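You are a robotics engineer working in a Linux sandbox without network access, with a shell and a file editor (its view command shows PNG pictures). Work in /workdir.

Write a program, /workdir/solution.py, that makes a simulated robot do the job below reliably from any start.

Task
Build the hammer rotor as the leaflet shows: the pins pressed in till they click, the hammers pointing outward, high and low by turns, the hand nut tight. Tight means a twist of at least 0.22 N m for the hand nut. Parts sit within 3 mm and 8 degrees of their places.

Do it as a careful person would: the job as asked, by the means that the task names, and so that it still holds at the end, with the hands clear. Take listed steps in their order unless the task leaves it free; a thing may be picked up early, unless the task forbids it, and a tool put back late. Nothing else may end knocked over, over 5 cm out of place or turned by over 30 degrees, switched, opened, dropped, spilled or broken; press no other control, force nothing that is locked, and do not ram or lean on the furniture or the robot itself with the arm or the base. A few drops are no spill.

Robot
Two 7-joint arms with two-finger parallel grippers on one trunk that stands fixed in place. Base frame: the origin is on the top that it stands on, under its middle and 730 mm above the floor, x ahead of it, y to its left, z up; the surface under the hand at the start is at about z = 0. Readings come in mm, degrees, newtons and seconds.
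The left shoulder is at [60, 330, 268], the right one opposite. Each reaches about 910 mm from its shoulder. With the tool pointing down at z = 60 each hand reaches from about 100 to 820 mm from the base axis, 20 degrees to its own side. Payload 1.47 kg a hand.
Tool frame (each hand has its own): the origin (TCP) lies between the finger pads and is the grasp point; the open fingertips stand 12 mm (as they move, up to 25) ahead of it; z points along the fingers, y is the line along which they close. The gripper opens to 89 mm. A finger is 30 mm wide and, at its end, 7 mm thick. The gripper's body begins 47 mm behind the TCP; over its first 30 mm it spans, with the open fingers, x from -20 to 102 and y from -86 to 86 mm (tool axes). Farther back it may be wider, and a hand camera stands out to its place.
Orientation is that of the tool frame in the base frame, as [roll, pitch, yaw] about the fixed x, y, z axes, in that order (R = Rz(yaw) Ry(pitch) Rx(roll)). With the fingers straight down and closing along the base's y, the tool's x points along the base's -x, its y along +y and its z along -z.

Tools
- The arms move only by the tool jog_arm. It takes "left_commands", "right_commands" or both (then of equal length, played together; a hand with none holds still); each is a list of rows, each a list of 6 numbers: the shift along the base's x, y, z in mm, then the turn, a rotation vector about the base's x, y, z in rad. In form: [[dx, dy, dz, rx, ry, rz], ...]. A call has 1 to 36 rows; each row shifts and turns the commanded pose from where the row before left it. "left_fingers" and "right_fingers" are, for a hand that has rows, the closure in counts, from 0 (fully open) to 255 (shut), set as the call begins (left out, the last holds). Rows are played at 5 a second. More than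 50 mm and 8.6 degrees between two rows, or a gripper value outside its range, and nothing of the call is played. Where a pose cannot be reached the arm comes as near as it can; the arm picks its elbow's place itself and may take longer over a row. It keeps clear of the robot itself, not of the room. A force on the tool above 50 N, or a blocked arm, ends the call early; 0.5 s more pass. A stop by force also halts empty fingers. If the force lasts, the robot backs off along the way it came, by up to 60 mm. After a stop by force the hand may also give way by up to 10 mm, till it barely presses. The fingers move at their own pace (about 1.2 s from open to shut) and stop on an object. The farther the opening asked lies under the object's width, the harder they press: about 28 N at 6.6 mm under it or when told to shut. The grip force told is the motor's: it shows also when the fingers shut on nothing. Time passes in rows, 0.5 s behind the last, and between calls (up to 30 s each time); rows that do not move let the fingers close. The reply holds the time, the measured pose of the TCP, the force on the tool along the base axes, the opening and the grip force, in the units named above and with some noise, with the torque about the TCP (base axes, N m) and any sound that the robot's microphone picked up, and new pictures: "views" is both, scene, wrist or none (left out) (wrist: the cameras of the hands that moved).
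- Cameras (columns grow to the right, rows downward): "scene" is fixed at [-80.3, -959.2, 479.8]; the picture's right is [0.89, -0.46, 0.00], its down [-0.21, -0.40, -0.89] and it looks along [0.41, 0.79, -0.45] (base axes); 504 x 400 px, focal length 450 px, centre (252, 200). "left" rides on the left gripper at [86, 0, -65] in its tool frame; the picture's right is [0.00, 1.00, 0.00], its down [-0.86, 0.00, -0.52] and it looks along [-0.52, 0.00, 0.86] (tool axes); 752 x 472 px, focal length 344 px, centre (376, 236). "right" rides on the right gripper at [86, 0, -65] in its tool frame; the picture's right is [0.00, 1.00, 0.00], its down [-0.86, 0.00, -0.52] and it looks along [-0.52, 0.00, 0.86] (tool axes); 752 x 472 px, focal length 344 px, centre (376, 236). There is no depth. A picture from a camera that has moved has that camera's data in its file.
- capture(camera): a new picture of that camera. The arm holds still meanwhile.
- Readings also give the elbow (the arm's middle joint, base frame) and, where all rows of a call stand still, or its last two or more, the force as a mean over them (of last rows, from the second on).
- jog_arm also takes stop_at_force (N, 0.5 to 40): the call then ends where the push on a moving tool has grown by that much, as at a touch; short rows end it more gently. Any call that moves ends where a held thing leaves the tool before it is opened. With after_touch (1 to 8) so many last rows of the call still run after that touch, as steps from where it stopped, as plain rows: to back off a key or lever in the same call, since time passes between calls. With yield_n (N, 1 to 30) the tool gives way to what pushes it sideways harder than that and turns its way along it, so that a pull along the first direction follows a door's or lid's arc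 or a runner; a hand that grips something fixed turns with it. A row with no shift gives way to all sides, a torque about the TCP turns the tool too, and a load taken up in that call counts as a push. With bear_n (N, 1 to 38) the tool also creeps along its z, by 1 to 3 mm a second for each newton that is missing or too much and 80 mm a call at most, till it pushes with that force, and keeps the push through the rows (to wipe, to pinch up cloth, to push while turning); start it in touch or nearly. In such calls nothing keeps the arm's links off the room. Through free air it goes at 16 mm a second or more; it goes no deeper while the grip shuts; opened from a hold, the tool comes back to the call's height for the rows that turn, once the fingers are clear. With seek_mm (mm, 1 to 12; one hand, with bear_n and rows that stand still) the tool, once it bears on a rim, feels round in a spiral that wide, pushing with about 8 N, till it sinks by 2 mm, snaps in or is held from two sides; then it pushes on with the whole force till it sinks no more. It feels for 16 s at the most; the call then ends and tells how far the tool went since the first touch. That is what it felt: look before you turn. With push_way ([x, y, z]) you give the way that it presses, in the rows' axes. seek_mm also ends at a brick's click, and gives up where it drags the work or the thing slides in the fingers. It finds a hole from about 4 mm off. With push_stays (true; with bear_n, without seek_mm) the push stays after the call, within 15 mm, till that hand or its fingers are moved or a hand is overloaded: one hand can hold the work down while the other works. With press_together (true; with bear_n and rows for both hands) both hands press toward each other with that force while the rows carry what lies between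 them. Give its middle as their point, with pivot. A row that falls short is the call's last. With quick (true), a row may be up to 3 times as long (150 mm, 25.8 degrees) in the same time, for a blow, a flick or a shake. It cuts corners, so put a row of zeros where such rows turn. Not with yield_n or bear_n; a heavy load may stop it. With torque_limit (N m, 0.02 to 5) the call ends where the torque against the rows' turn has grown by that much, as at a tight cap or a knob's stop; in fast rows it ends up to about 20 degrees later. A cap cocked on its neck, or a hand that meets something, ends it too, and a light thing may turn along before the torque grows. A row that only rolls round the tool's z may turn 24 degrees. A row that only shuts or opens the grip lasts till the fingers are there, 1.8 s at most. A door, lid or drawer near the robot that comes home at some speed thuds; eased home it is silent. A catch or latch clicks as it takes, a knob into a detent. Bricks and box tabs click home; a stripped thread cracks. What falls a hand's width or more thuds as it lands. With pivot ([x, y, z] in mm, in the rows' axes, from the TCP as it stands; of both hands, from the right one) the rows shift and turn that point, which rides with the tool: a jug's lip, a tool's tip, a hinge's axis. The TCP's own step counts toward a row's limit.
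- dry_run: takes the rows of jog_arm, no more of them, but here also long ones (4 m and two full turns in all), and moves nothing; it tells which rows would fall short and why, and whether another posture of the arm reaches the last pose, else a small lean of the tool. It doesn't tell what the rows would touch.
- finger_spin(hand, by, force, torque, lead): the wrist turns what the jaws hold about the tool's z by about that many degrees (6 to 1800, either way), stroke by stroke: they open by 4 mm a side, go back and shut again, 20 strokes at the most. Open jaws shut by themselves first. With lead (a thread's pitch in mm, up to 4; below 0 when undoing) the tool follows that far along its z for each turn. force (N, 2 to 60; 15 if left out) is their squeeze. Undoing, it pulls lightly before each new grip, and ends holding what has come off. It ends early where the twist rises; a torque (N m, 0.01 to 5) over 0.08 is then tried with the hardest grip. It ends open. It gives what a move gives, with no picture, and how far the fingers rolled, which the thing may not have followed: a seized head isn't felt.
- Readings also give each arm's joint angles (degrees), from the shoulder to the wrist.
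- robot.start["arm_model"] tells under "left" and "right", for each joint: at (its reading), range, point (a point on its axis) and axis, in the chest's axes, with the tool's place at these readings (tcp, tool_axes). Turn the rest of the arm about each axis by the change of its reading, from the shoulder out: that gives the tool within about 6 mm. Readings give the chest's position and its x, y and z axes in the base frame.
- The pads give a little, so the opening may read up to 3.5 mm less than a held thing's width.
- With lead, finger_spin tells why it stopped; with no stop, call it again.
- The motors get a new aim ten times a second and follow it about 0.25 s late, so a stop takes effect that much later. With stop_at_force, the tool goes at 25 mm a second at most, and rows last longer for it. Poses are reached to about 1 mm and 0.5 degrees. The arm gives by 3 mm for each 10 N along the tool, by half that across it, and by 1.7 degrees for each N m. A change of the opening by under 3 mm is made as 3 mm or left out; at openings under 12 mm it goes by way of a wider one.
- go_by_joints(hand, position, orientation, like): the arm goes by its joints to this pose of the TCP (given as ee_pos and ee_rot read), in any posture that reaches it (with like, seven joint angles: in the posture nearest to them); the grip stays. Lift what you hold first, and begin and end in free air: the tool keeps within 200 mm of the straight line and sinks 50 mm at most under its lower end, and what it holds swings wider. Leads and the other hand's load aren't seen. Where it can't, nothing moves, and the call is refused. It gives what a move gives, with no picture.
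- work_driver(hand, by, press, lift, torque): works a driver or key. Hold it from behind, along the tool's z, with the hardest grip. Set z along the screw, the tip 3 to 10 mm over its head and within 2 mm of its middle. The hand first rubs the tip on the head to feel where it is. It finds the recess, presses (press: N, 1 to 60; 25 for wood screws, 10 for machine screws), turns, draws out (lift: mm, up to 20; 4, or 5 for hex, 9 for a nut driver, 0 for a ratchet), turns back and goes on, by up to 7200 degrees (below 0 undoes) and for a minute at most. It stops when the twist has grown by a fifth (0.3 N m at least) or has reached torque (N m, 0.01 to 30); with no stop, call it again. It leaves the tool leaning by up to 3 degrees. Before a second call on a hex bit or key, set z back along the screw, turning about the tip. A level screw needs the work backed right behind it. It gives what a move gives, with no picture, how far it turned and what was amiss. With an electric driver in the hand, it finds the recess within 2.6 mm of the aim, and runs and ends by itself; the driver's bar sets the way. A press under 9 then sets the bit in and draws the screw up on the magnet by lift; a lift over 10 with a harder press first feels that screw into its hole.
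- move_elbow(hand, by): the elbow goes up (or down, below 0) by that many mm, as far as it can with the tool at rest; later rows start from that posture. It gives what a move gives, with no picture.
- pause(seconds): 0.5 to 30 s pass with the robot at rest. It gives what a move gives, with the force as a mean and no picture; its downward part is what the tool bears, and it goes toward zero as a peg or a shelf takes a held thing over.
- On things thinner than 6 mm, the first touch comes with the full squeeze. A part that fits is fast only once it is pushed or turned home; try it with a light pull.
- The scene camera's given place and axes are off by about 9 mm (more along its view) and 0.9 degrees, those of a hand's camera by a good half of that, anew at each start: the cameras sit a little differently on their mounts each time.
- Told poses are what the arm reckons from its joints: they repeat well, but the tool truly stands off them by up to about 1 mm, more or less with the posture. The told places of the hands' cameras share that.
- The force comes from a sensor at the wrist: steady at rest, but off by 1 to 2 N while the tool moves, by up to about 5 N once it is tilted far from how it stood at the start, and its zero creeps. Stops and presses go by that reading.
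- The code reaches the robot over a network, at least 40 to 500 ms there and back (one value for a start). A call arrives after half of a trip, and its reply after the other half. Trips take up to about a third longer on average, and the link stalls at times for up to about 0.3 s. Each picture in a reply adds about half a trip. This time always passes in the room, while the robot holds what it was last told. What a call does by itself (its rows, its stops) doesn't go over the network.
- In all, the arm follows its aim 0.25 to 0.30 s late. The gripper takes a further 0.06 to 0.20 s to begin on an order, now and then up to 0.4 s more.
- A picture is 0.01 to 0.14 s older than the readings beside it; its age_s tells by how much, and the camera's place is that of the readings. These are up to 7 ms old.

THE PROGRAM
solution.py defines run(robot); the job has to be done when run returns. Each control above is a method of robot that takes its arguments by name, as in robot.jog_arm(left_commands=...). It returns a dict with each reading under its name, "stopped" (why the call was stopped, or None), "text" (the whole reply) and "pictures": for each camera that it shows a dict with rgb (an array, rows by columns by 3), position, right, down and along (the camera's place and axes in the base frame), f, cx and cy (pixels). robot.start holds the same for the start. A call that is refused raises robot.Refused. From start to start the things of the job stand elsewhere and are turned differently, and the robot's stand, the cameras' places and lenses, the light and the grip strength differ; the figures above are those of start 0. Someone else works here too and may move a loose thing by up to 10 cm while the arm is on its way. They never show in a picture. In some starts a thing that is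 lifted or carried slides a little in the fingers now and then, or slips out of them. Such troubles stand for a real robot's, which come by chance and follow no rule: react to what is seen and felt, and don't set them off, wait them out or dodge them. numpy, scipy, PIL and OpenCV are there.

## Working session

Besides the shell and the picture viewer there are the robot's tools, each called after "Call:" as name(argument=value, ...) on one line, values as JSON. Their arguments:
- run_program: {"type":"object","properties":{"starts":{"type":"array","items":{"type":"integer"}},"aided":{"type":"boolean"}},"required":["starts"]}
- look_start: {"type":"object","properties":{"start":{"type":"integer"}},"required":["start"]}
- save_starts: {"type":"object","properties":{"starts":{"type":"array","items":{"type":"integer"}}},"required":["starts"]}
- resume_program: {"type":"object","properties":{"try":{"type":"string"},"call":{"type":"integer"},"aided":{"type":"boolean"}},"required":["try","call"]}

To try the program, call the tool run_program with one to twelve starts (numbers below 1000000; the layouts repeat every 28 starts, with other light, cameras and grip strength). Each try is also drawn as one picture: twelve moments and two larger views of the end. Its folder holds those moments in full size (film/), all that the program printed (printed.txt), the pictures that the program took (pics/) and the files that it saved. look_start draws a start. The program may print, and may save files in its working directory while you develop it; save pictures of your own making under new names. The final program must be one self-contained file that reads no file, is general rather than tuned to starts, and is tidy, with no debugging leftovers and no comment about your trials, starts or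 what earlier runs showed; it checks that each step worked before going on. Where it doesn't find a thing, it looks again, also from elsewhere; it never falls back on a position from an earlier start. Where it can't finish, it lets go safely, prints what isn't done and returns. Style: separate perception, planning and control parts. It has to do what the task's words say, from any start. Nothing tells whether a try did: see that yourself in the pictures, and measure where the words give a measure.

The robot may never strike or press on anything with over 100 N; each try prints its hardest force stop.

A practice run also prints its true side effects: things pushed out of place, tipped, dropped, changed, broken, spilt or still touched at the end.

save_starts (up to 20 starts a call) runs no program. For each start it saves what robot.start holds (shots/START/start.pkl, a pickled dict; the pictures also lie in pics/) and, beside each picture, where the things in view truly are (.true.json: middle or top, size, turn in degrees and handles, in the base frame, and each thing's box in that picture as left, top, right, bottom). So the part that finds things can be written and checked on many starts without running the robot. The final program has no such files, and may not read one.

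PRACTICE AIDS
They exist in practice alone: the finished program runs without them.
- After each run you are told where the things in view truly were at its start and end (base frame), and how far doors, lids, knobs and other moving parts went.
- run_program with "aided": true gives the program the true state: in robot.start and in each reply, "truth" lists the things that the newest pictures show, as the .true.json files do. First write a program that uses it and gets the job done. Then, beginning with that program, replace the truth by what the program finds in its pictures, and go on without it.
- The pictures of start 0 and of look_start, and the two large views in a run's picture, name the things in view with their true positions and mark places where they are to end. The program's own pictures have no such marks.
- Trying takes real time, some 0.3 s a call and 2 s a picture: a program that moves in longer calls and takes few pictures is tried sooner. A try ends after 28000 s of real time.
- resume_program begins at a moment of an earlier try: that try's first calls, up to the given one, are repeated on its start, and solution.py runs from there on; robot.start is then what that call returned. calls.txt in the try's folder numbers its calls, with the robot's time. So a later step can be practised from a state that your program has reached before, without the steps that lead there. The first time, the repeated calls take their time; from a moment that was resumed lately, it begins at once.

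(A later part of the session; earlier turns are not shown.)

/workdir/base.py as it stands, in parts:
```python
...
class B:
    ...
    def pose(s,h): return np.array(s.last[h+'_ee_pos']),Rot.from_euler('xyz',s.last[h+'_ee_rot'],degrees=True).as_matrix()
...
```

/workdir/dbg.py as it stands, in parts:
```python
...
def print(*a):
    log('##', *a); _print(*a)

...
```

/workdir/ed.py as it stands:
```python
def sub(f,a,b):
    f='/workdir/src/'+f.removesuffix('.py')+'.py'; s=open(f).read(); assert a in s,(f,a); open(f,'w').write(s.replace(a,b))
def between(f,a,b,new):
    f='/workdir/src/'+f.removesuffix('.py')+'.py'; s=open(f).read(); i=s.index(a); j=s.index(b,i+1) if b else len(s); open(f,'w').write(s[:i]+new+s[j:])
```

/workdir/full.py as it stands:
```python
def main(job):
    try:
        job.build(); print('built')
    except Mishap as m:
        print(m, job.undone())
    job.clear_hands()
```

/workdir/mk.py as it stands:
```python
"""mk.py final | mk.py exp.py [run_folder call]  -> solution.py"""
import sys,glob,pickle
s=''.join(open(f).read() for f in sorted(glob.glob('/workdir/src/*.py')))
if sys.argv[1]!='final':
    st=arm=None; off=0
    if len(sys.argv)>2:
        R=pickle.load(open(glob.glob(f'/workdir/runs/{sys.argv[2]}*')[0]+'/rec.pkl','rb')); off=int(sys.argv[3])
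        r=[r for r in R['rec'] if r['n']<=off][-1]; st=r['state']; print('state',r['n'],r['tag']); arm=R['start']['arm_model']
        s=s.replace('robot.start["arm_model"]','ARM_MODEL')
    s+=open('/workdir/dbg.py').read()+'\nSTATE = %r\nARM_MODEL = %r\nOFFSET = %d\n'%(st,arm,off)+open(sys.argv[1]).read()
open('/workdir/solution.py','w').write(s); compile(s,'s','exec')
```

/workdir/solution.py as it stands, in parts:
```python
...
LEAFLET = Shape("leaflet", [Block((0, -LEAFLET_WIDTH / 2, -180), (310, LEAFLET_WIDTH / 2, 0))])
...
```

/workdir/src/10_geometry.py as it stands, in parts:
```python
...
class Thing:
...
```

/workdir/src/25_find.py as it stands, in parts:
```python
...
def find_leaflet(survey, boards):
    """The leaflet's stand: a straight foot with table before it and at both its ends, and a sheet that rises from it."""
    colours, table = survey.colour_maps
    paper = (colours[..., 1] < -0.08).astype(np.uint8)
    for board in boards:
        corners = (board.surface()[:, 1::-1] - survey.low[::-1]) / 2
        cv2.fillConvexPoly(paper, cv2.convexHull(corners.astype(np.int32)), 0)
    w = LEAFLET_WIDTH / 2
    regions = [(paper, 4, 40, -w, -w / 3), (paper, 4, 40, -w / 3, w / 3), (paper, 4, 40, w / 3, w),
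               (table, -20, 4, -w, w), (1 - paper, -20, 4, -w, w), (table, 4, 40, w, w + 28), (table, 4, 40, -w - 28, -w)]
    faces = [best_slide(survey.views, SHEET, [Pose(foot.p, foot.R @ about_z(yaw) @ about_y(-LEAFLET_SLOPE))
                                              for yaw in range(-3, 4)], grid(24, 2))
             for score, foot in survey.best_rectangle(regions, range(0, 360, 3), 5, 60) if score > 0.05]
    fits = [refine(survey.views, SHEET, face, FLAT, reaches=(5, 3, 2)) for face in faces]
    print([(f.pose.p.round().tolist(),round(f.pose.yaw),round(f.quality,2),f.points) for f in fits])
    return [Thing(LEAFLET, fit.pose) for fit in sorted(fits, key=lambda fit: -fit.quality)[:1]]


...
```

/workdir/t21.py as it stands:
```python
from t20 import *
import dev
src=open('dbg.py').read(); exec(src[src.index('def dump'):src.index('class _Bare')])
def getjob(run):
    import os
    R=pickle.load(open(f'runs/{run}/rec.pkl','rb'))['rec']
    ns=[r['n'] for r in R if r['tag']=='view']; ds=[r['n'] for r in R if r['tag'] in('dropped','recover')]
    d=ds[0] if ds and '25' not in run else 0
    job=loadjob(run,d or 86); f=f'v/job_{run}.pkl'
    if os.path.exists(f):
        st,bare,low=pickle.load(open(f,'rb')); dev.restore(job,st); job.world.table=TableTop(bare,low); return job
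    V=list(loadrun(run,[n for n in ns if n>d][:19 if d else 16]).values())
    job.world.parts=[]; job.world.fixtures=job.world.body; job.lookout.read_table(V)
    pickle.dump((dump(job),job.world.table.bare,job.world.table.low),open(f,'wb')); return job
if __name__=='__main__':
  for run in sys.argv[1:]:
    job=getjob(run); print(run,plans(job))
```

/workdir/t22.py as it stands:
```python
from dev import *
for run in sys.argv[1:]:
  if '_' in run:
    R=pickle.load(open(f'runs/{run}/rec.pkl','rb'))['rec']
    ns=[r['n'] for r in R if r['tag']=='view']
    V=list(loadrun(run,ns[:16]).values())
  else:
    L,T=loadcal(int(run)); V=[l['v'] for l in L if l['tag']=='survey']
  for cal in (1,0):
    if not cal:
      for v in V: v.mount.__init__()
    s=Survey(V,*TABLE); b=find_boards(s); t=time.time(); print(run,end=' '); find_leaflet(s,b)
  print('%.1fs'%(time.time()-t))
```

```bash
cd /workdir && python3 - <<'E'
from ed import *
sub('25_find','''    print([(f.pose.p.round().tolist(),round(f.pose.yaw),round(f.quality,2),f.points) for f in fits])
    return [Thing(LEAFLET, fit.pose) for fit in sorted(fits, key=lambda fit: -fit.quality)[:1]]
''','''    return [Thing(LEAFLET, fit.pose) for fit in sorted(fits, key=lambda fit: (0.1 - fit.quality) * fit.points)[:1]]
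''')
E
sed -i 's/find_leaflet(s,b)/print([(x.pose.p.round(),round(x.pose.yaw)) for x in find_leaflet(s,b)],end=" ")/' t22.py
python3 t22.py 020_start25 020_start59 29 30 31 33 34 36 47 50 51 52 53 2>&1 | cut -c1-220; rm v/job_020_start25.pkl; python3 t21.py 020_start25
```

```text
020_start25 [(array([531., 242.,   0.]), 89)] 020_start25 [(array([527., 234.,   0.]), 88)] 6.8s
020_start59 [(array([562., -92.,   0.]), -7)] 020_start59 [(array([562., -80.,   0.]), -8)] 6.5s
29 [(array([545., -65.,   0.]), -1)] 29 [(array([543., -74.,   0.]), -2)] 5.9s
30 [(array([582., -84.,   0.]), -4)] 30 [(array([582., -82.,   0.]), -4)] 5.7s
31 [(array([561., -92.,   0.]), -7)] 31 [(array([560., -87.,   0.]), -9)] 5.9s
33 [(array([ 568., -252.,    0.]), 1)] 33 [(array([ 572., -260.,    0.]), 0)] 6.1s
34 [(array([564., 224.,   0.]), -4)] 34 [(array([566., 225.,   0.]), -4)] 6.2s
36 [(array([ 576., -150.,    0.]), 2)] 36 [(array([ 571., -144.,    0.]), 1)] 5.9s
47 [(array([534., -58.,   0.]), -1)] 47 [(array([534., -66.,   0.]), 0)] 5.9s
50 [(array([564., -50.,   0.]), 1)] 50 [(array([569., -55.,   0.]), 1)] 5.0s
51 [(array([564., -90.,   0.]), -4)] 51 [(array([566., -92.,   0.]), -5)] 6.1s
52 [(array([ 572., -245.,    0.]), -5)] 52 [(array([ 573., -248.,    0.]), -5)] 6.0s
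53 [(array([540., 242.,   0.]), 89)] 53 [(array([536., 245.,   0.]), 90)] 6.1s
020_start25 hand  [881, 110, 16] T0 Rl35 7s; washe [843, 0, 17] T0 Rl35 7s; long  [114, 188, 9] T90 Rlier14 1s; hamme [801, -110, 19] T0 Rr14 1s; hamme [857, -110, 19] T0 Rr30 1s
```

```bash
cd /workdir && python3 mk.py full.py
```

```text
(no output)
```

Call:
run_program(starts=[114,118,137,131,120,117,115,116,119,121,122,123], aided=true)

```text
start 114: the program ran to its end; ended at 1455 s after 762 calls; force stops 0; side effects: none; picture: runs/021_start114/film.png
truly, at the start (base frame, mm): rotor hub middle [406.0, -124.0, 53.0], turned 84.0 degrees; mill hammer middle [274.0, -333.0, 19.0], turned 4.0 degrees; long spacer middle [388.0, 284.0, 23.0], turned -176.0 degrees; long spacer middle [543.0, 289.0, 10.0], turned 90.0 degrees; mill hammer middle [278.0, -388.0, 19.0], turned 1.0 degrees; short spacer middle [237.0, 280.0, 13.0], turned -170.0 degrees; mill hammer middle [282.0, -444.0, 19.0], turned 2.0 degrees; long spacer middle [365.0, 338.0, 10.0], turned 12.0 degrees; long spacer middle [489.0, 218.0, 23.0], turned -27.0 degrees; mill hammer middle [286.0, -500.0, 19.0], turned 6.0 degrees; short spacer middle [296.0, 301.0, 13.0], turned -160.0 degrees; rotor disc middle [394.0, -293.0, 20.0], turned 135.0 degrees; rotor washer middle [394.0, -479.0, 17.0], turned -86.0 degrees; hammer pin middle [450.0, 284.0, 43.0], turned -90.0 degrees; hammer pin middle [450.0, 228.0, 43.0], turned -90.0 degrees; hammer pin middle [450.0, 172.0, 43.0], turned -90.0 degrees
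truly, at the end (base frame, mm): rotor hub middle [406.0, -124.0, 53.0], turned 84.0 degrees; short spacer middle [82.0, 233.0, 5.0], turned -12.0 degrees; mill hammer middle [347.0, -118.0, 31.0], turned -4.0 degrees; long spacer middle [402.0, -165.0, 33.0], turned 111.0 degrees; long spacer middle [365.0, -119.0, 54.0], turned 108.0 degrees; mill hammer middle [466.0, -130.0, 31.0], turned 175.0 degrees; short spacer middle [448.0, -128.0, 23.0], turned 126.0 degrees; short spacer middle [365.0, -119.0, 23.0], turned -26.0 degrees; mill hammer middle [413.0, -64.0, 51.0], turned 84.0 degrees; long spacer middle [449.0, -128.0, 54.0], turned 52.0 degrees; long spacer middle [411.0, -83.0, 33.0], turned 42.0 degrees; mill hammer middle [401.0, -183.0, 51.0], turned 84.0 degrees; short spacer middle [411.0, -82.0, 62.0], turned -77.0 degrees; rotor disc middle [394.0, -293.0, 20.0], turned 135.0 degrees; rotor washer middle [394.0, -479.0, 17.0], turned -86.0 degrees; hammer pin middle [448.0, -128.0, 41.0], turned -100.0 degrees
upper spacer 1: hammer 2 does not point outward
upper spacer 1: hammer 2 does not point outward
upper spacer 1: hammer 2 does not point outward
upper spacer 1: hammer 2 does not point outward
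upper spacer 1: hammer 2 does not point outward
upper spacer 1: hammer 2 does not point outward
upper spacer 1: hammer 2 does not point outward
upper spacer 1: hammer 2 does not point outward
Gave up at: upper spacer 1 ['upper spacer 3 is not on the rotor', 'rotor disc is not on the rotor', 'washer is not on the rotor', 'hand nut is not on the rotor', 'the hand nut is not tight']

start 118: the program ran to its end; ended at 1751 s after 850 calls; force stops 0; side effects: none; picture: runs/021_start118/film.png
truly, at the start (base frame, mm): rotor hub middle [396.0, 207.0, 53.0], turned -27.0 degrees; short spacer middle [258.0, 496.0, 13.0], turned 31.0 degrees; mill hammer middle [268.0, -63.0, 19.0], turned -8.0 degrees; long spacer middle [351.0, 383.0, 23.0], turned -31.0 degrees; long spacer middle [367.0, 539.0, 23.0], turned 76.0 degrees; mill hammer middle [260.0, -118.0, 19.0], turned -10.0 degrees; short spacer middle [166.0, 388.0, 5.0], turned 101.0 degrees; short spacer middle [248.0, 542.0, 13.0], turned -32.0 degrees; mill hammer middle [253.0, -174.0, 19.0], turned -9.0 degrees; long spacer middle [517.0, 580.0, 15.0], turned 88.0 degrees; long spacer middle [537.0, 384.0, 10.0], turned -94.0 degrees; mill hammer middle [245.0, -229.0, 19.0], turned -6.0 degrees; short spacer middle [300.0, 354.0, 13.0], turned 147.0 degrees; rotor disc middle [423.0, -44.0, 20.0], turned -58.0 degrees; rotor washer middle [356.0, -230.0, 17.0], turned -98.0 degrees; hammer pin middle [450.0, 534.0, 43.0], turned -90.0 degrees
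truly, at the end (base frame, mm): rotor hub middle [338.0, 383.0, 61.0], turned 60.0 degrees; short spacer middle [359.0, 420.0, 31.0], turned 37.0 degrees; mill hammer middle [309.0, 331.0, 40.0], turned 63.0 degrees; long spacer middle [301.0, 404.0, 41.0], turned 91.0 degrees; long spacer middle [374.0, 362.0, 41.0], turned 37.0 degrees; mill hammer middle [370.0, 434.0, 40.0], turned 51.0 degrees; short spacer middle [374.0, 362.0, 69.0], turned 53.0 degrees; mill hammer middle [287.0, 417.0, 60.0], turned 140.0 degrees; long spacer middle [316.0, 347.0, 59.0], turned -86.0 degrees; long spacer middle [359.0, 419.0, 60.0], turned -103.0 degrees; mill hammer middle [391.0, 361.0, 60.0], turned 176.0 degrees; short spacer middle [317.0, 347.0, 31.0], turned -142.0 degrees; rotor disc middle [338.0, 383.0, 87.0], turned 60.0 degrees; rotor washer middle [338.0, 383.0, 101.0], turned 49.0 degrees; hammer pin middle [317.0, 347.0, 49.0], turned 115.0 degrees; hand nut middle [338.0, 383.0, 118.0], turned -76.0 degrees
tightening the hand nut: the robot refused a move: row 1 steps farther than a row can; nothing moved
tightening the hand nut: the left arm did not arrive: stopped in row 7 (left hand): the held thing left the tool; the commanded pose is now the measured one
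tightening the hand nut: the rotor is not where it was
tightening the hand nut: the rotor is not where it was
tightening the hand nut: the rotor is not where it was
tightening the hand nut: the rotor is not where it was
tightening the hand nut: the rotor is not where it was
tightening the hand nut: the rotor is not where it was
Gave up at: tightening the hand nut ['the hand nut is not tight']

start 137: the program ran to its end; ended at 1166 s after 550 calls; force stops 0; side effects: none; picture: runs/021_start137/film.png
truly, at the start (base frame, mm): rotor hub middle [482.0, 26.0, 53.0], turned 177.0 degrees; short spacer middle [189.0, -283.0, 5.0], turned -112.0 degrees; mill hammer middle [690.0, -110.0, 19.0], turned 90.0 degrees; long spacer middle [311.0, -1.0, 23.0], turned 35.0 degrees; long spacer middle [180.0, 153.0, 23.0], turned 151.0 degrees; mill hammer middle [746.0, -110.0, 19.0], turned 87.0 degrees; short spacer middle [252.0, -102.0, 13.0], turned 52.0 degrees; short spacer middle [296.0, -103.0, 13.0], turned 179.0 degrees; mill hammer middle [802.0, -110.0, 19.0], turned 89.0 degrees; long spacer middle [111.0, 24.0, 23.0], turned -133.0 degrees; long spacer middle [114.0, 188.0, 10.0], turned -175.0 degrees; mill hammer middle [858.0, -109.0, 19.0], turned 92.0 degrees; rotor disc middle [679.0, 5.0, 20.0], turned 5.0 degrees; rotor washer middle [843.0, 1.0, 17.0], turned 0.0 degrees; hammer pin middle [130.0, 101.0, 43.0], turned 5.0 degrees; hammer pin middle [185.0, 106.0, 43.0], turned 5.0 degrees
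truly, at the end (base frame, mm): rotor hub middle [482.0, 26.0, 53.0], turned 177.0 degrees; short spacer middle [188.0, -283.0, 5.0], turned -110.0 degrees; mill hammer middle [423.0, 30.0, 31.0], turned -6.0 degrees; long spacer middle [484.0, 67.0, 33.0], turned 45.0 degrees; long spacer middle [440.0, 28.0, 54.0], turned 82.0 degrees; mill hammer middle [542.0, 23.0, 31.0], turned 177.0 degrees; short spacer middle [524.0, 23.0, 23.0], turned 15.0 degrees; short spacer middle [441.0, 28.0, 23.0], turned -42.0 degrees; mill hammer middle [486.0, 86.0, 51.0], turned -94.0 degrees; long spacer middle [480.0, -16.0, 33.0], turned 155.0 degrees; long spacer middle [525.0, 23.0, 54.0], turned 165.0 degrees; mill hammer middle [480.0, -34.0, 51.0], turned 88.0 degrees; rotor disc middle [679.0, 5.0, 20.0], turned 5.0 degrees; rotor washer middle [843.0, 1.0, 17.0], turned 0.0 degrees; hammer pin middle [525.0, 23.0, 41.0], turned -60.0 degrees; hammer pin middle [481.0, -16.0, 41.0], turned -150.0 degrees
lower spacer 3: the right arm did not arrive: stopped in row 14 (right hand): the held thing left the tool; the commanded pose is now the measured one
upper spacer 1: there is no room to set the short spacer down
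upper spacer 1: there is no room to set the short spacer down
upper spacer 1: there is no room to set the short spacer down
upper spacer 1: there is no room to set the short spacer down
upper spacer 1: there is no room to set the short spacer down
upper spacer 1: there is no room to set the short spacer down
upper spacer 1: there is no room to set the short spacer down
upper spacer 1: there is no room to set the short spacer down
Gave up at: upper spacer 1 ['upper spacer 1 is not on the rotor', 'upper spacer 3 is not on the rotor', 'rotor disc is not on the rotor', 'washer is not on the rotor', 'hand nut is not on the rotor', 'the hand nut is not tight']

start 131: the program ran to its end; ended at 1812 s after 1009 calls; force stops 0; side effects: none; picture: runs/021_start131/film.png
truly, at the start (base frame, mm): rotor hub middle [410.0, -100.0, 53.0], turned -107.0 degrees; short spacer middle [253.0, 327.0, 13.0], turned -86.0 degrees; mill hammer middle [230.0, -272.0, 19.0], turned 1.0 degrees; long spacer middle [460.0, 104.0, 10.0], turned 2.0 degrees; long spacer middle [489.0, 216.0, 10.0], turned -85.0 degrees; mill hammer middle [232.0, -328.0, 19.0], turned -2.0 degrees; short spacer middle [172.0, 284.0, 13.0], turned 62.0 degrees; mill hammer middle [233.0, -384.0, 19.0], turned 0.0 degrees; long spacer middle [451.0, 397.0, 10.0], turned 2.0 degrees; long spacer middle [438.0, 288.0, 23.0], turned 168.0 degrees; mill hammer middle [234.0, -440.0, 19.0], turned 3.0 degrees; short spacer middle [113.0, 205.0, 5.0], turned 126.0 degrees; rotor disc middle [407.0, -265.0, 20.0], turned 35.0 degrees; rotor washer middle [344.0, -423.0, 17.0], turned -89.0 degrees; hammer pin middle [400.0, 334.0, 43.0], turned -90.0 degrees; hammer pin middle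 [400.0, 278.0, 43.0], turned -90.0 degrees
truly, at the end (base frame, mm): rotor hub middle [410.0, -100.0, 53.0], turned -108.0 degrees; short spacer middle [371.0, -87.0, 23.0], turned -21.0 degrees; mill hammer middle [354.0, -81.0, 31.0], turned 160.0 degrees; long spacer middle [398.0, -140.0, 33.0], turned -98.0 degrees; long spacer middle [371.0, -86.0, 54.0], turned -9.0 degrees; mill hammer middle [467.0, -119.0, 31.0], turned -18.0 degrees; short spacer middle [172.0, 284.0, 13.0], turned 62.0 degrees; short spacer middle [55.0, 170.0, 5.0], turned -67.0 degrees; mill hammer middle [429.0, -44.0, 51.0], turned 69.0 degrees; long spacer middle [451.0, 397.0, 10.0], turned 2.0 degrees; long spacer middle [423.0, -61.0, 33.0], turned -129.0 degrees; mill hammer middle [391.0, -157.0, 51.0], turned -109.0 degrees; short spacer middle [450.0, -113.0, 23.0], turned 53.0 degrees; rotor disc middle [407.0, -265.0, 20.0], turned 35.0 degrees; rotor washer middle [344.0, -423.0, 17.0], turned -89.0 degrees; hammer pin middle [450.0, -114.0, 42.0], turned -141.0 degrees
pin 1: it does not click home
hammer 4: the robot refused a move: it found no way there; nothing moved
hammer 3: the hammer did not come up in the fingers
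upper spacer 2: hammer 4 does not point outward
upper spacer 2: hammer 4 does not point outward
upper spacer 2: hammer 4 does not point outward
upper spacer 2: hammer 4 does not point outward
upper spacer 2: hammer 4 does not point outward
upper spacer 2: hammer 4 does not point outward
upper spacer 2: hammer 4 does not point outward
upper spacer 2: hammer 4 does not point outward
Gave up at: upper spacer 2 ['upper spacer 4 is not on the rotor', 'upper spacer 1 is not on the rotor', 'upper spacer 3 is not on the rotor', 'rotor disc is not on the rotor', 'washer is not on the rotor', 'hand nut is not on the rotor', 'the hand nut is not tight']

start 120: the program ran to its end; ended at 1829 s after 999 calls; force stops 0; side effects: none; picture: runs/021_start120/film.png
truly, at the start (base frame, mm): rotor hub middle [374.0, -124.0, 53.0], turned -58.0 degrees; short spacer middle [226.0, 125.0, 13.0], turned -92.0 degrees; mill hammer middle [280.0, -379.0, 19.0], turned 4.0 degrees; long spacer middle [500.0, 234.0, 23.0], turned 20.0 degrees; long spacer middle [517.0, 297.0, 10.0], turned -9.0 degrees; mill hammer middle [284.0, -434.0, 19.0], turned 2.0 degrees; short spacer middle [206.0, 85.0, 9.0], turned -80.0 degrees; mill hammer middle [288.0, -490.0, 19.0], turned 3.0 degrees; long spacer middle [400.0, 146.0, 23.0], turned 97.0 degrees; long spacer middle [513.0, 194.0, 23.0], turned -72.0 degrees; mill hammer middle [293.0, -546.0, 19.0], turned 6.0 degrees; short spacer middle [110.0, 20.0, 5.0], turned 132.0 degrees; rotor disc middle [390.0, -345.0, 20.0], turned -68.0 degrees; rotor washer middle [401.0, -524.0, 17.0], turned -86.0 degrees; hammer pin middle [450.0, 234.0, 43.0], turned -90.0 degrees; hammer pin middle [450.0, 178.0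, 43.0], turned -90.0 degrees
truly, at the end (base frame, mm): rotor hub middle [377.0, -217.0, 53.0], turned -152.0 degrees; mill hammer middle [430.0, -190.0, 32.0], turned -154.0 degrees; long spacer middle [339.0, -237.0, 51.0], turned -4.0 degrees; mill hammer middle [324.0, -245.0, 32.0], turned -153.0 degrees; short spacer middle [396.0, -255.0, 61.0], turned 168.0 degrees; mill hammer middle [403.0, -271.0, 52.0], turned -68.0 degrees; long spacer middle [396.0, -254.0, 33.0], turned -26.0 degrees; mill hammer middle [348.0, -164.0, 52.0], turned -64.0 degrees; short spacer middle [340.0, -236.0, 23.0], turned -131.0 degrees; rotor disc middle [376.0, -218.0, 79.0], turned -152.0 degrees; rotor washer middle [377.0, -217.0, 93.0], turned -121.0 degrees; hammer pin middle [339.0, -237.0, 41.0], turned 137.0 degrees; hammer pin middle [396.0, -254.0, 41.0], turned 155.0 degrees; hand nut middle [377.0, -217.0, 103.0], turned 26.0 degrees; hammer board middle [376.0, -455.0, 8.0], turned -86.0 degrees
lower spacer 4: it does not lie in the fingers as it did
lower spacer 3: the hand cannot bring it to its seat
upper spacer 3: the right arm did not arrive: stopped in row 1 (right hand): the held thing left the tool; the commanded pose is now the measured one
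hand nut: the right arm did not arrive: stopped in row 7 (right hand): the held thing left the tool; the commanded pose is now the measured one
tightening the hand nut: the robot refused a move: row 1 steps farther than a row can; nothing moved
tightening the hand nut: the right arm did not arrive: stopped in row 3 (right hand): the held thing left the tool; the commanded pose is now the measured one
tightening the hand nut: the robot refused a move: row 1 steps farther than a row can; nothing moved
tightening the hand nut: the right arm did not arrive: stopped in row 4 (right hand): the held thing left the tool; the commanded pose is now the measured one
The hand nut withstood 0.33 N m.
built

start 117: the program ran to its end; ended at 1570 s after 883 calls; force stops 0; side effects: none; picture: runs/021_start117/film.png
truly, at the start (base frame, mm): rotor hub middle [336.0, -295.0, 53.0], turned -178.0 degrees; short spacer middle [269.0, 179.0, 9.0], turned 23.0 degrees; mill hammer middle [225.0, -495.0, 19.0], turned 10.0 degrees; long spacer middle [504.0, -11.0, 23.0], turned -73.0 degrees; long spacer middle [416.0, 154.0, 23.0], turned -137.0 degrees; mill hammer middle [235.0, -550.0, 19.0], turned 7.0 degrees; short spacer middle [210.0, 87.0, 10.0], turned 113.0 degrees; short spacer middle [178.0, -64.0, 5.0], turned -57.0 degrees; mill hammer middle [244.0, -606.0, 19.0], turned 8.0 degrees; long spacer middle [504.0, 73.0, 23.0], turned -134.0 degrees; long spacer middle [339.0, -95.0, 10.0], turned -5.0 degrees; mill hammer middle [254.0, -661.0, 19.0], turned 12.0 degrees; short spacer middle [225.0, 154.0, 13.0], turned 64.0 degrees; rotor disc middle [344.0, -452.0, 20.0], turned -109.0 degrees; rotor washer middle [360.0, -628.0,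 17.0], turned -80.0 degrees; hammer pin middle [450.0, 134.0, 43.0], turned -90.0 degrees
truly, at the end (base frame, mm): rotor hub middle [304.0, -450.0, 61.0], turned 121.0 degrees; mill hammer middle [272.0, -399.0, 60.0], turned 124.0 degrees; long spacer middle [325.0, -486.0, 41.0], turned -169.0 degrees; mill hammer middle [356.0, -420.0, 40.0], turned 26.0 degrees; mill hammer middle [253.0, -481.0, 40.0], turned -147.0 degrees; mill hammer middle [337.0, -500.0, 60.0], turned -51.0 degrees; rotor disc middle [304.0, -450.0, 87.0], turned -149.0 degrees; rotor washer middle [304.0, -451.0, 101.0], turned -85.0 degrees; hammer pin middle [282.0, -414.0, 49.0], turned -58.0 degrees; hammer pin middle [340.0, -428.0, 49.0], turned -124.0 degrees; hammer pin middle [268.0, -472.0, 49.0], turned 111.0 degrees; hammer pin middle [325.0, -486.0, 49.0], turned 170.0 degrees; hand nut middle [304.0, -450.0, 118.0], turned 160.0 degrees; hammer board middle [329.0, -563.0, 8.0], turned -80.0 degrees
hammer 2: the right arm did not arrive: stopped in row 5 (right hand): the held thing left the tool; the commanded pose is now the measured one
tightening the hand nut: the robot refused a move: row 1 steps farther than a row can; nothing moved
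tightening the hand nut: the right arm did not arrive: stopped in row 9 (right hand): the held thing left the tool; the commanded pose is now the measured one
tightening the hand nut: the rotor is not where it was
tightening the hand nut: the rotor is not where it was
tightening the hand nut: the rotor is not where it was
tightening the hand nut: the rotor is not where it was
tightening the hand nut: the rotor is not where it was
tightening the hand nut: the rotor is not where it was
Gave up at: tightening the hand nut ['the hand nut is not tight']

start 115: the program ran to its end; ended at 1151 s after 523 calls; force stops 0; side effects: none; picture: runs/021_start115/film.png
truly, at the start (base frame, mm): rotor hub middle [359.0, -87.0, 53.0], turned 43.0 degrees; short spacer middle [284.0, 201.0, 13.0], turned 23.0 degrees; mill hammer middle [223.0, -273.0, 19.0], turned 4.0 degrees; long spacer middle [531.0, 168.0, 10.0], turned -96.0 degrees; long spacer middle [416.0, 168.0, 23.0], turned -40.0 degrees; mill hammer middle [227.0, -329.0, 19.0], turned 2.0 degrees; short spacer middle [237.0, 194.0, 13.0], turned -171.0 degrees; short spacer middle [209.0, 324.0, 10.0], turned 59.0 degrees; mill hammer middle [231.0, -385.0, 19.0], turned 3.0 degrees; long spacer middle [514.0, 343.0, 23.0], turned -16.0 degrees; long spacer middle [533.0, 273.0, 10.0], turned -98.0 degrees; mill hammer middle [236.0, -440.0, 19.0], turned 6.0 degrees; short spacer middle [250.0, 136.0, 13.0], turned -122.0 degrees; rotor disc middle [345.0, -314.0, 20.0], turned -169.0 degrees; rotor washer middle [344.0, -418.0, 17.0], turned -86.0 degrees; hammer pin middle [450.0, 334.0, 43.0], turned -90.0 degrees
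truly, at the end (base frame, mm): rotor hub middle [358.0, -86.0, 53.0], turned 40.0 degrees; short spacer middle [385.0, -119.0, 23.0], turned -8.0 degrees; mill hammer middle [320.0, -41.0, 32.0], turned 130.0 degrees; long spacer middle [332.0, -54.0, 51.0], turned 16.0 degrees; mill hammer middle [397.0, -132.0, 32.0], turned -50.0 degrees; short spacer middle [326.0, -113.0, 61.0], turned -82.0 degrees; mill hammer middle [405.0, -49.0, 52.0], turned 38.0 degrees; long spacer middle [326.0, -113.0, 33.0], turned -152.0 degrees; long spacer middle [385.0, -119.0, 51.0], turned -157.0 degrees; mill hammer middle [312.0, -124.0, 52.0], turned -141.0 degrees; short spacer middle [332.0, -54.0, 23.0], turned -77.0 degrees; rotor disc middle [359.0, -86.0, 79.0], turned -141.0 degrees; rotor washer middle [358.0, -87.0, 93.0], turned -33.0 degrees; hammer pin middle [385.0, -119.0, 41.0], turned -142.0 degrees; hammer pin middle [326.0, -113.0, 41.0], turned 159.0 degrees; hammer pin middle [332.0, -54.0, 41.0], turned 98.0 degrees
The hand nut withstood 0.37 N m.
built

start 116: the program ran to its end; ended at 1118 s after 472 calls; force stops 0; side effects: none; picture: runs/021_start116/film.png
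truly, at the start (base frame, mm): rotor hub middle [437.0, -87.0, 53.0], turned -84.0 degrees; short spacer middle [275.0, 87.0, 13.0], turned 156.0 degrees; mill hammer middle [256.0, -341.0, 19.0], turned 12.0 degrees; long spacer middle [328.0, 290.0, 23.0], turned 33.0 degrees; long spacer middle [489.0, 190.0, 23.0], turned 170.0 degrees; mill hammer middle [268.0, -396.0, 19.0], turned 9.0 degrees; short spacer middle [233.0, 200.0, 13.0], turned 45.0 degrees; short spacer middle [122.0, 86.0, 5.0], turned -24.0 degrees; mill hammer middle [279.0, -451.0, 19.0], turned 10.0 degrees; long spacer middle [402.0, 310.0, 23.0], turned -83.0 degrees; long spacer middle [546.0, 115.0, 10.0], turned 82.0 degrees; mill hammer middle [290.0, -505.0, 19.0], turned 14.0 degrees; short spacer middle [252.0, 142.0, 13.0], turned -169.0 degrees; rotor disc middle [390.0, -279.0, 20.0], turned -99.0 degrees; rotor washer middle [395.0, -469.0, 17.0], turned -78.0 degrees; hammer pin middle [450.0, 284.0, 43.0], turned -90.0 degrees
truly, at the end (base frame, mm): rotor hub middle [436.0, -85.0, 53.0], turned -85.0 degrees; mill hammer middle [432.0, -26.0, 32.0], turned 93.0 degrees; long spacer middle [395.0, -89.0, 33.0], turned -125.0 degrees; long spacer middle [478.0, -82.0, 33.0], turned 159.0 degrees; mill hammer middle [443.0, -145.0, 32.0], turned 99.0 degrees; mill hammer middle [496.0, -80.0, 52.0], turned 4.0 degrees; long spacer middle [433.0, -43.0, 51.0], turned -6.0 degrees; long spacer middle [440.0, -127.0, 51.0], turned -68.0 degrees; mill hammer middle [376.0, -89.0, 52.0], turned 2.0 degrees; rotor disc middle [437.0, -85.0, 79.0], turned -84.0 degrees; rotor washer middle [437.0, -85.0, 93.0], turned -26.0 degrees; hammer pin middle [395.0, -89.0, 41.0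], turned 127.0 degrees; hammer pin middle [433.0, -44.0, 41.0], turned 12.0 degrees; hammer pin middle [478.0, -82.0, 41.0], turned -115.0 degrees; hand nut middle [436.0, -85.0, 103.0], turned 34.0 degrees; hammer board middle [362.0, -405.0, 8.0], turned -78.0 degrees
The hand nut withstood 0.32 N m.
built

start 119: the program ran to its end; ended at 1831 s after 799 calls; force stops 0; side effects: none; picture: runs/021_start119/film.png
truly, at the start (base frame, mm): rotor hub middle [301.0, -103.0, 53.0], turned -30.0 degrees; short spacer middle [184.0, 318.0, 13.0], turned 85.0 degrees; mill hammer middle [221.0, -294.0, 19.0], turned 7.0 degrees; long spacer middle [482.0, 337.0, 10.0], turned -91.0 degrees; long spacer middle [348.0, 252.0, 23.0], turned 88.0 degrees; mill hammer middle [228.0, -350.0, 19.0], turned 4.0 degrees; short spacer middle [245.0, 286.0, 13.0], turned 115.0 degrees; short spacer middle [175.0, 248.0, 13.0], turned 11.0 degrees; mill hammer middle [234.0, -405.0, 19.0], turned 5.0 degrees; long spacer middle [266.0, 158.0, 23.0], turned -168.0 degrees; long spacer middle [365.0, 301.0, 23.0], turned 87.0 degrees; mill hammer middle [241.0, -461.0, 19.0], turned 9.0 degrees; short spacer middle [131.0, 166.0, 5.0], turned 91.0 degrees; rotor disc middle [402.0, -320.0, 20.0], turned -32.0 degrees; rotor washer middle [348.0, -434.0, 17.0], turned -83.0 degrees; hammer pin middle [400.0, 334.0, 43.0], turned -90.0 degrees
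truly, at the end (base frame, mm): rotor hub middle [301.0, -103.0, 53.0], turned -31.0 degrees; short spacer middle [279.0, -139.0, 61.0], turned 25.0 degrees; mill hammer middle [250.0, -72.0, 32.0], turned 149.0 degrees; long spacer middle [337.0, -125.0, 51.0], turned 119.0 degrees; long spacer middle [265.0, -81.0, 52.0], turned -93.0 degrees; mill hammer middle [352.0, -133.0, 32.0], turned -31.0 degrees; short spacer middle [337.0, -124.0, 23.0], turned -26.0 degrees; mill hammer middle [333.0, -51.0, 52.0], turned 58.0 degrees; long spacer middle [323.0, -67.0, 33.0], turned 177.0 degrees; long spacer middle [280.0, -138.0, 33.0], turned -9.0 degrees; mill hammer middle [270.0, -154.0, 52.0], turned 58.0 degrees; rotor disc middle [302.0, -103.0, 79.0], turned -32.0 degrees; rotor washer middle [301.0, -103.0, 93.0], turned -29.0 degrees; hammer pin middle [337.0, -125.0, 41.0], turned -149.0 degrees; hammer pin middle [279.0, -139.0, 41.0], turned 178.0 degrees; hammer pin middle [265.0, -81.0, 42.0], turned 107.0 degrees
first look: the left camera does not see the hub well
lower spacer 2: the right arm did not arrive: it fell short
lower spacer 3: the fingers closed to 0 mm instead of 20 mm
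upper spacer 4: the hand cannot bring it to its seat
The hand nut withstood 0.34 N m.
built

start 121: the program ran to its end; ended at 1382 s after 597 calls; force stops 0; side effects: none; picture: runs/021_start121/film.png
truly, at the start (base frame, mm): rotor hub middle [351.0, -129.0, 53.0], turned -114.0 degrees; short spacer middle [218.0, 146.0, 13.0], turned -72.0 degrees; mill hammer middle [260.0, -359.0, 19.0], turned -2.0 degrees; long spacer middle [320.0, 227.0, 23.0], turned 119.0 degrees; long spacer middle [514.0, 166.0, 23.0], turned 161.0 degrees; mill hammer middle [258.0, -415.0, 19.0], turned -5.0 degrees; short spacer middle [282.0, 20.0, 5.0], turned 1.0 degrees; short spacer middle [252.0, 211.0, 13.0], turned 88.0 degrees; mill hammer middle [256.0, -471.0, 19.0], turned -4.0 degrees; long spacer middle [447.0, 8.0, 10.0], turned 0.0 degrees; long spacer middle [512.0, 240.0, 23.0], turned -91.0 degrees; mill hammer middle [253.0, -526.0, 19.0], turned 0.0 degrees; short spacer middle [217.0, 20.0, 9.0], turned -158.0 degrees; rotor disc middle [412.0, -353.0, 20.0], turned 62.0 degrees; rotor washer middle [364.0, -517.0, 17.0], turned -92.0 degrees; hammer pin middle [450.0, 234.0, 43.0], turned -90.0 degrees
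truly, at the end (base frame, mm): rotor hub middle [350.0, -129.0, 53.0], turned -114.0 degrees; short spacer middle [312.0, -112.0, 23.0], turned -4.0 degrees; mill hammer middle [295.0, -105.0, 32.0], turned 157.0 degrees; long spacer middle [333.0, -167.0, 33.0], turned 40.0 degrees; mill hammer middle [405.0, -153.0, 32.0], turned 158.0 degrees; short spacer middle [333.0, -167.0, 61.0], turned -166.0 degrees; short spacer middle [388.0, -146.0, 23.0], turned 4.0 degrees; mill hammer middle [376.0, -75.0, 52.0], turned 63.0 degrees; long spacer middle [389.0, -146.0, 51.0], turned 19.0 degrees; long spacer middle [312.0, -112.0, 51.0], turned 91.0 degrees; mill hammer middle [325.0, -184.0, 52.0], turned 63.0 degrees; short spacer middle [368.0, -91.0, 61.0], turned -3.0 degrees; rotor disc middle [351.0, -129.0, 79.0], turned 156.0 degrees; rotor washer middle [350.0, -129.0, 93.0], turned -24.0 degrees; hammer pin middle [389.0, -146.0, 41.0], turned -118.0 degrees; hammer pin middle [333.0, -168.0, 42.0], turned -166.0 degrees
pin 1: it does not click home
The hand nut withstood 0.39 N m.
built

start 122: the program ran to its end; ended at 1421 s after 712 calls; force stops 0; side effects: none; picture: runs/021_start122/film.png
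truly, at the start (base frame, mm): rotor hub middle [378.0, -123.0, 53.0], turned -67.0 degrees; short spacer middle [217.0, 185.0, 13.0], turned 19.0 degrees; mill hammer middle [219.0, -397.0, 19.0], turned 10.0 degrees; long spacer middle [330.0, 231.0, 23.0], turned -120.0 degrees; long spacer middle [495.0, 74.0, 23.0], turned -11.0 degrees; mill hammer middle [229.0, -452.0, 19.0], turned 7.0 degrees; short spacer middle [291.0, 47.0, 13.0], turned 37.0 degrees; short spacer middle [209.0, 68.0, 10.0], turned 130.0 degrees; mill hammer middle [239.0, -507.0, 19.0], turned 9.0 degrees; long spacer middle [412.0, 247.0, 23.0], turned -164.0 degrees; long spacer middle [407.0, 185.0, 23.0], turned 67.0 degrees; mill hammer middle [249.0, -563.0, 19.0], turned 12.0 degrees; short spacer middle [277.0, 228.0, 13.0], turned 16.0 degrees; rotor disc middle [340.0, -399.0, 20.0], turned 111.0 degrees; rotor washer middle [355.0, -529.0, 17.0], turned -80.0 degrees; hammer pin middle [450.0, 234.0, 43.0], turned -90.0 degrees
truly, at the end (base frame, mm): rotor hub middle [381.0, -127.0, 53.0], turned -64.0 degrees; short spacer middle [217.0, 185.0, 13.0], turned 19.0 degrees; mill hammer middle [219.0, -397.0, 19.0], turned 10.0 degrees; long spacer middle [330.0, 231.0, 23.0], turned -120.0 degrees; long spacer middle [495.0, 74.0, 23.0], turned -11.0 degrees; mill hammer middle [229.0, -452.0, 19.0], turned 7.0 degrees; short spacer middle [291.0, 47.0, 13.0], turned 37.0 degrees; short spacer middle [209.0, 68.0, 10.0], turned 131.0 degrees; mill hammer middle [239.0, -507.0, 19.0], turned 9.0 degrees; long spacer middle [412.0, 247.0, 23.0], turned -164.0 degrees; long spacer middle [407.0, 185.0, 23.0], turned 67.0 degrees; mill hammer middle [249.0, -563.0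, 19.0], turned 12.0 degrees; short spacer middle [277.0, 228.0, 13.0], turned 16.0 degrees; rotor disc middle [340.0, -399.0, 20.0], turned 111.0 degrees; rotor washer middle [355.0, -529.0, 17.0], turned -80.0 degrees; hammer pin middle [402.0, -166.0, 46.0], turned -128.0 degrees
pin 4: it does not click home
pin 4: it does not click home
pin 4: it does not click home
pin 4: it does not click home
pin 4: it does not click home
pin 4: it does not click home
pin 4: it does not click home
pin 4: it does not click home
Gave up at: pin 4 ['lower spacer 2 is not on the rotor', 'lower spacer 4 is not on the rotor', 'lower spacer 1 is not on the rotor', 'lower spacer 3 is not on the rotor', 'hammer 2 is not on the rotor', 'hammer 4 is not on the rotor', 'hammer 1 is not on the rotor', 'hammer 3 is not on the rotor', 'upper spacer 2 is not on the rotor', 'upper spacer 4 is not on the rotor', 'upper spacer 1 is not on the rotor', 'upper spacer 3 is not on the rotor', 'rotor disc is not on the rotor', 'washer is not on the rotor', 'hand nut is not on the rotor', 'pin 4 has not clicked', 'the hand nut is not tight']

start 123: the program ran to its end; ended at 1394 s after 747 calls; force stops 0; side effects: none; picture: runs/021_start123/film.png
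truly, at the start (base frame, mm): rotor hub middle [340.0, -94.0, 53.0], turned -13.0 degrees; short spacer middle [69.0, 81.0, 5.0], turned -77.0 degrees; mill hammer middle [256.0, -384.0, 19.0], turned 8.0 degrees; long spacer middle [320.0, 241.0, 23.0], turned 143.0 degrees; long spacer middle [402.0, 281.0, 10.0], turned 175.0 degrees; mill hammer middle [265.0, -439.0, 19.0], turned 6.0 degrees; short spacer middle [233.0, 115.0, 13.0], turned 33.0 degrees; short spacer middle [289.0, 156.0, 13.0], turned 82.0 degrees; mill hammer middle [273.0, -495.0, 19.0], turned 7.0 degrees; long spacer middle [519.0, 27.0, 23.0], turned 70.0 degrees; long spacer middle [482.0, 209.0, 23.0], turned 102.0 degrees; mill hammer middle [281.0, -550.0, 19.0], turned 10.0 degrees; short spacer middle [184.0, 89.0, 5.0], turned -161.0 degrees; rotor disc middle [385.0, -343.0, 20.0], turned -52.0 degrees; rotor washer middle [388.0, -520.0, 17.0], turned -82.0 degrees; hammer pin middle [450.0, 220.0, 43.0], turned -86.0 degrees
truly, at the end (base frame, mm): rotor hub middle [339.0, -93.0, 53.0], turned -15.0 degrees; short spacer middle [328.0, -134.0, 61.0], turned 132.0 degrees; mill hammer middle [281.0, -79.0, 32.0], turned 168.0 degrees; long spacer middle [298.0, -82.0, 51.0], turned -11.0 degrees; long spacer middle [379.0, -103.0, 52.0], turned 83.0 degrees; mill hammer middle [396.0, -108.0, 32.0], turned -14.0 degrees; short spacer middle [298.0, -83.0, 23.0], turned -80.0 degrees; mill hammer middle [353.0, -35.0, 52.0], turned 77.0 degrees; long spacer middle [349.0, -53.0, 33.0], turned 179.0 degrees; long spacer middle [328.0, -133.0, 33.0], turned -28.0 degrees; mill hammer middle [324.0, -151.0, 52.0], turned 77.0 degrees; short spacer middle [379.0, -104.0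, 23.0], turned -140.0 degrees; rotor disc middle [338.0, -93.0, 79.0], turned -14.0 degrees; rotor washer middle [338.0, -93.0, 93.0], turned -39.0 degrees; hammer pin middle [379.0, -104.0, 41.0], turned -99.0 degrees; hammer pin middle [328.0, -134.0, 41.0], turned -148.0 degrees
lower spacer 3: the left arm did not arrive: stopped in row 10 (left hand): the held thing left the tool; the commanded pose is now the measured one
hammer 3: the right arm did not arrive: stopped in row 6 (right hand): the held thing left the tool; the commanded pose is now the measured one
upper spacer 1: the right arm did not arrive: stopped in row 5 (right hand): the held thing left the tool; the commanded pose is now the measured one
washer: the right arm did not arrive: stopped in row 12 (right hand): the held thing left the tool; the commanded pose is now the measured one
The hand nut withstood 0.32 N m.
built
```

```bash
cd /workdir; grep -h maxrss runs/021_*/log.txt | tr '\n' ' '; ./lg 021_start122 | grep -n "holding pin 4" ; ./lg 021_start122 | sed -n '/holding pin 4/,/mark.*recover/p' | cut -c1-330 | head -40
```

```text
maxrss 222 maxrss 194 maxrss 194 maxrss 231 maxrss 228 maxrss 221 maxrss 234 maxrss 212 maxrss 221 maxrss 221 maxrss 230 maxrss 209 141:== mark 139 holding pin 4 wall523
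== mark 139 holding pin 4 wall523
141 t311 {left 14} [394.7 -162.1 189.9] [179.9 -0.3 -51.9] F [-0.8 -0.1 -1.1] T [0.01 -0.1 0.01] w 9.6 22.8 ez499  | 
142 t312 {left 1 views: wrist} [394.8 -162.0 189.6] [179.9 -0.3 -51.9] F [-0.7 -0.2 -1.3] T [0.02 -0.09 0.01] w 9.6 22.5 ez499  | 
  # load [0. 0. 0.] [0. 0. 0.] q0.52 n100 TRUE-est [ 1.1  0.3 -0.6] y-130.0 T0
  # track rotor [-1.   0.3  0. ] [0. 0. 0.] q0.57 n408 TRUE-est [0.5 0.7 0. ] y-67.0 T0
143 t317 {left 20 stop_at_force: 6} [394.5 -162.1 88.9] [-179.9 0.1 -51.9] F [-0.4 -0.2 -0.7] T [0.02 -0.05 0.01] w 9.6 22.6 ez473  | 
144 t319 {left 9 stop_at_force: 7} [394.1 -162.9 83.1] [-179.9 0.0 -51.8] F [0.1 -1.6 -1.7] T [0.04 -0.08 0.02] w 9.6 23.0 ez472 STOP | stopped in row 6 (left hand): asked force
145 t321 {left 6 stop_at_force: 11} [394.7 -163.4 78.2] [179.9 -0.2 -51.8] F [0.3 -3.0 -1.1] T [-0.09 -0.09 0.01] w 9.6 23.5 ez470 STOP | stopped in row 6 (left hand): asked force
  # lowered True [ 0.8 -1.2  3.2] entry 10.0
146 t324 {left 10 stop_at_force: 14} [395.1 -163.8 77.7] [179.9 -0.2 -51.8] F [0.2 -3.1 -0.4] T [-0.11 -0.07 0.02] w 9.6 22.7 ez469 STOP | stopped in row 10 (left hand): asked force
147 t325 {left 1 f198} [394.6 -162.1 77.4] [179.9 -0.2 -51.8] F [-0.4 -0.7 -0.7] T [0.11 -0.05 0.01] w 19.5 0.0 ez470  | 
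148 t327 {left 5} [394.2 -162.2 140.7] [-179.9 0.0 -51.9] F [-0.3 -0.9 -0.8] T [0.13 -0.02 0.01] w 19.5 0.1 ez490  | 
149 t328 {left 1 views: wrist} [394.3 -162.2 140.3] [-179.8 0.1 -51.9] F [-0.3 -0.9 -0.7] T [0.14 -0.03 0.01] w 19.5 0.0 ez490  | 
  # track rotor [-0.1  0.4  0. ] [ 0.  0. -0.] q0.60 n328 TRUE-est [0.6 0.3 0. ] y-67.0 T0
  # seated pin 4 [0.8 0.4 2. ] [-1.1  0.7 -0. ] q0.65 n84
150 t330 {left 2} [394.2 -161.7 114.3] [-179.8 0.1 -51.9] F [-0.4 -0.9 -0.4] T [0.13 -0.04 0.01] w 19.5 0.0 ez483  | 
151 t331 {left 1 f255} [394.2 -161.6 114.3] [-179.8 0.1 -51.9] F [-0.5 -0.9 -0.5] T [0.13 -0.06 0.01] w 0.0 18.8 ez483  | 
152 t336 {left 30 stop_at_force: 22} [395.1 -162.7 105.6] [-179.8 -0.2 -51.8] F [-0.5 0.1 0.9] T [0.07 -0.09 0.01] w 0.0 16.6 ez479 STOP | stopped in row 20 (left hand): asked force
153 t340 {left 23 stop_at_force: 32} [395.6 -162.5 105.7] [-179.7 -0.5 -51.9] F [-0.7 0.1 1.5] T [0.04 -0.03 0.0] w 0.0 16.9 ez481 STOP | stopped in row 17 (left hand): asked force
154 t345 {left 23 stop_at_force: 39} [397.7 -164.0 105.3] [-179.6 -0.5 -51.7] F [-0.6 0.4 2.2] T [0.05 -0.01 0.01] w 0.0 16.7 ez480 STOP | stopped in row 21 (left hand): asked force
155 t346 {left 2} [393.1 -161.6 140.2] [180.0 -0.2 -51.7] F [-0.3 -0.1 -0.8] T [0.03 -0.04 0.0] w 0.0 18.8 ez492  | 
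157 t352 {left 22} [248.9 600.7 369.2] [179.9 0.1 54.9] F [-0.7 -0.3 -0.7] T [0.04 -0.09 0.01] w 0.0 18.9 ez544  | 
159 t356 {right 14} [393.5 -160.9 138.8] [179.8 0.1 -54.9] F [-0.1 -0.1 0.3] T [0.01 -0.03 0.03] w 19.5 0.2 ez558  | 
160 t357 {right 1} [394.4 -162.4 114.7] [179.9 0.1 -54.9] F [0.0 0.2 0.4] T [-0.03 -0.01 0.01] w 19.5 0.0 ez561  | 
161 t358 {right 1 f255} [394.2 -162.4 114.7] [179.9 0.1 -54.9] F [0.1 0.3 0.4] T [-0.04 0.01 0.01] w 0.0 18.9 ez562  | 
162 t362 {right 31 stop_at_force: 22} [395.2 -161.8 105.0] [179.9 0.1 -54.9] F [-0.4 0.0 1.6] T [-0.01 0.0 0.02] w 0.0 18.5 ez561 STOP | stopped in row 16 (right hand): asked force
163 t365 {right 23 stop_at_force: 32} [394.8 -161.8 105.2] [179.9 -0.1 -55.0] F [0.5 0.1 1.4] T [-0.03 0.0 0.0] w 0.0 18.6 ez562 STOP | stopped in row 11 (right hand): asked force
164 t369 {right 23 stop_at_force: 39} [394.9 -161.4 105.1] [-179.9 -0.3 -55.1] F [0.5 0.1 1.7] T [-0.04 0.01 0.01] w 0.0 19.1 ez562 STOP | stopped in row 13 (right hand): asked force
165 t370 {right 2} [394.6 -162.1 140.1] [-179.9 0.2 -55.0] F [0.0 0.0 0.4] T [0.0 -0.01 0.01] w 0.0 18.9 ez558  | 
## pin 4: it does not click home
== mark 165 recover wall603
```

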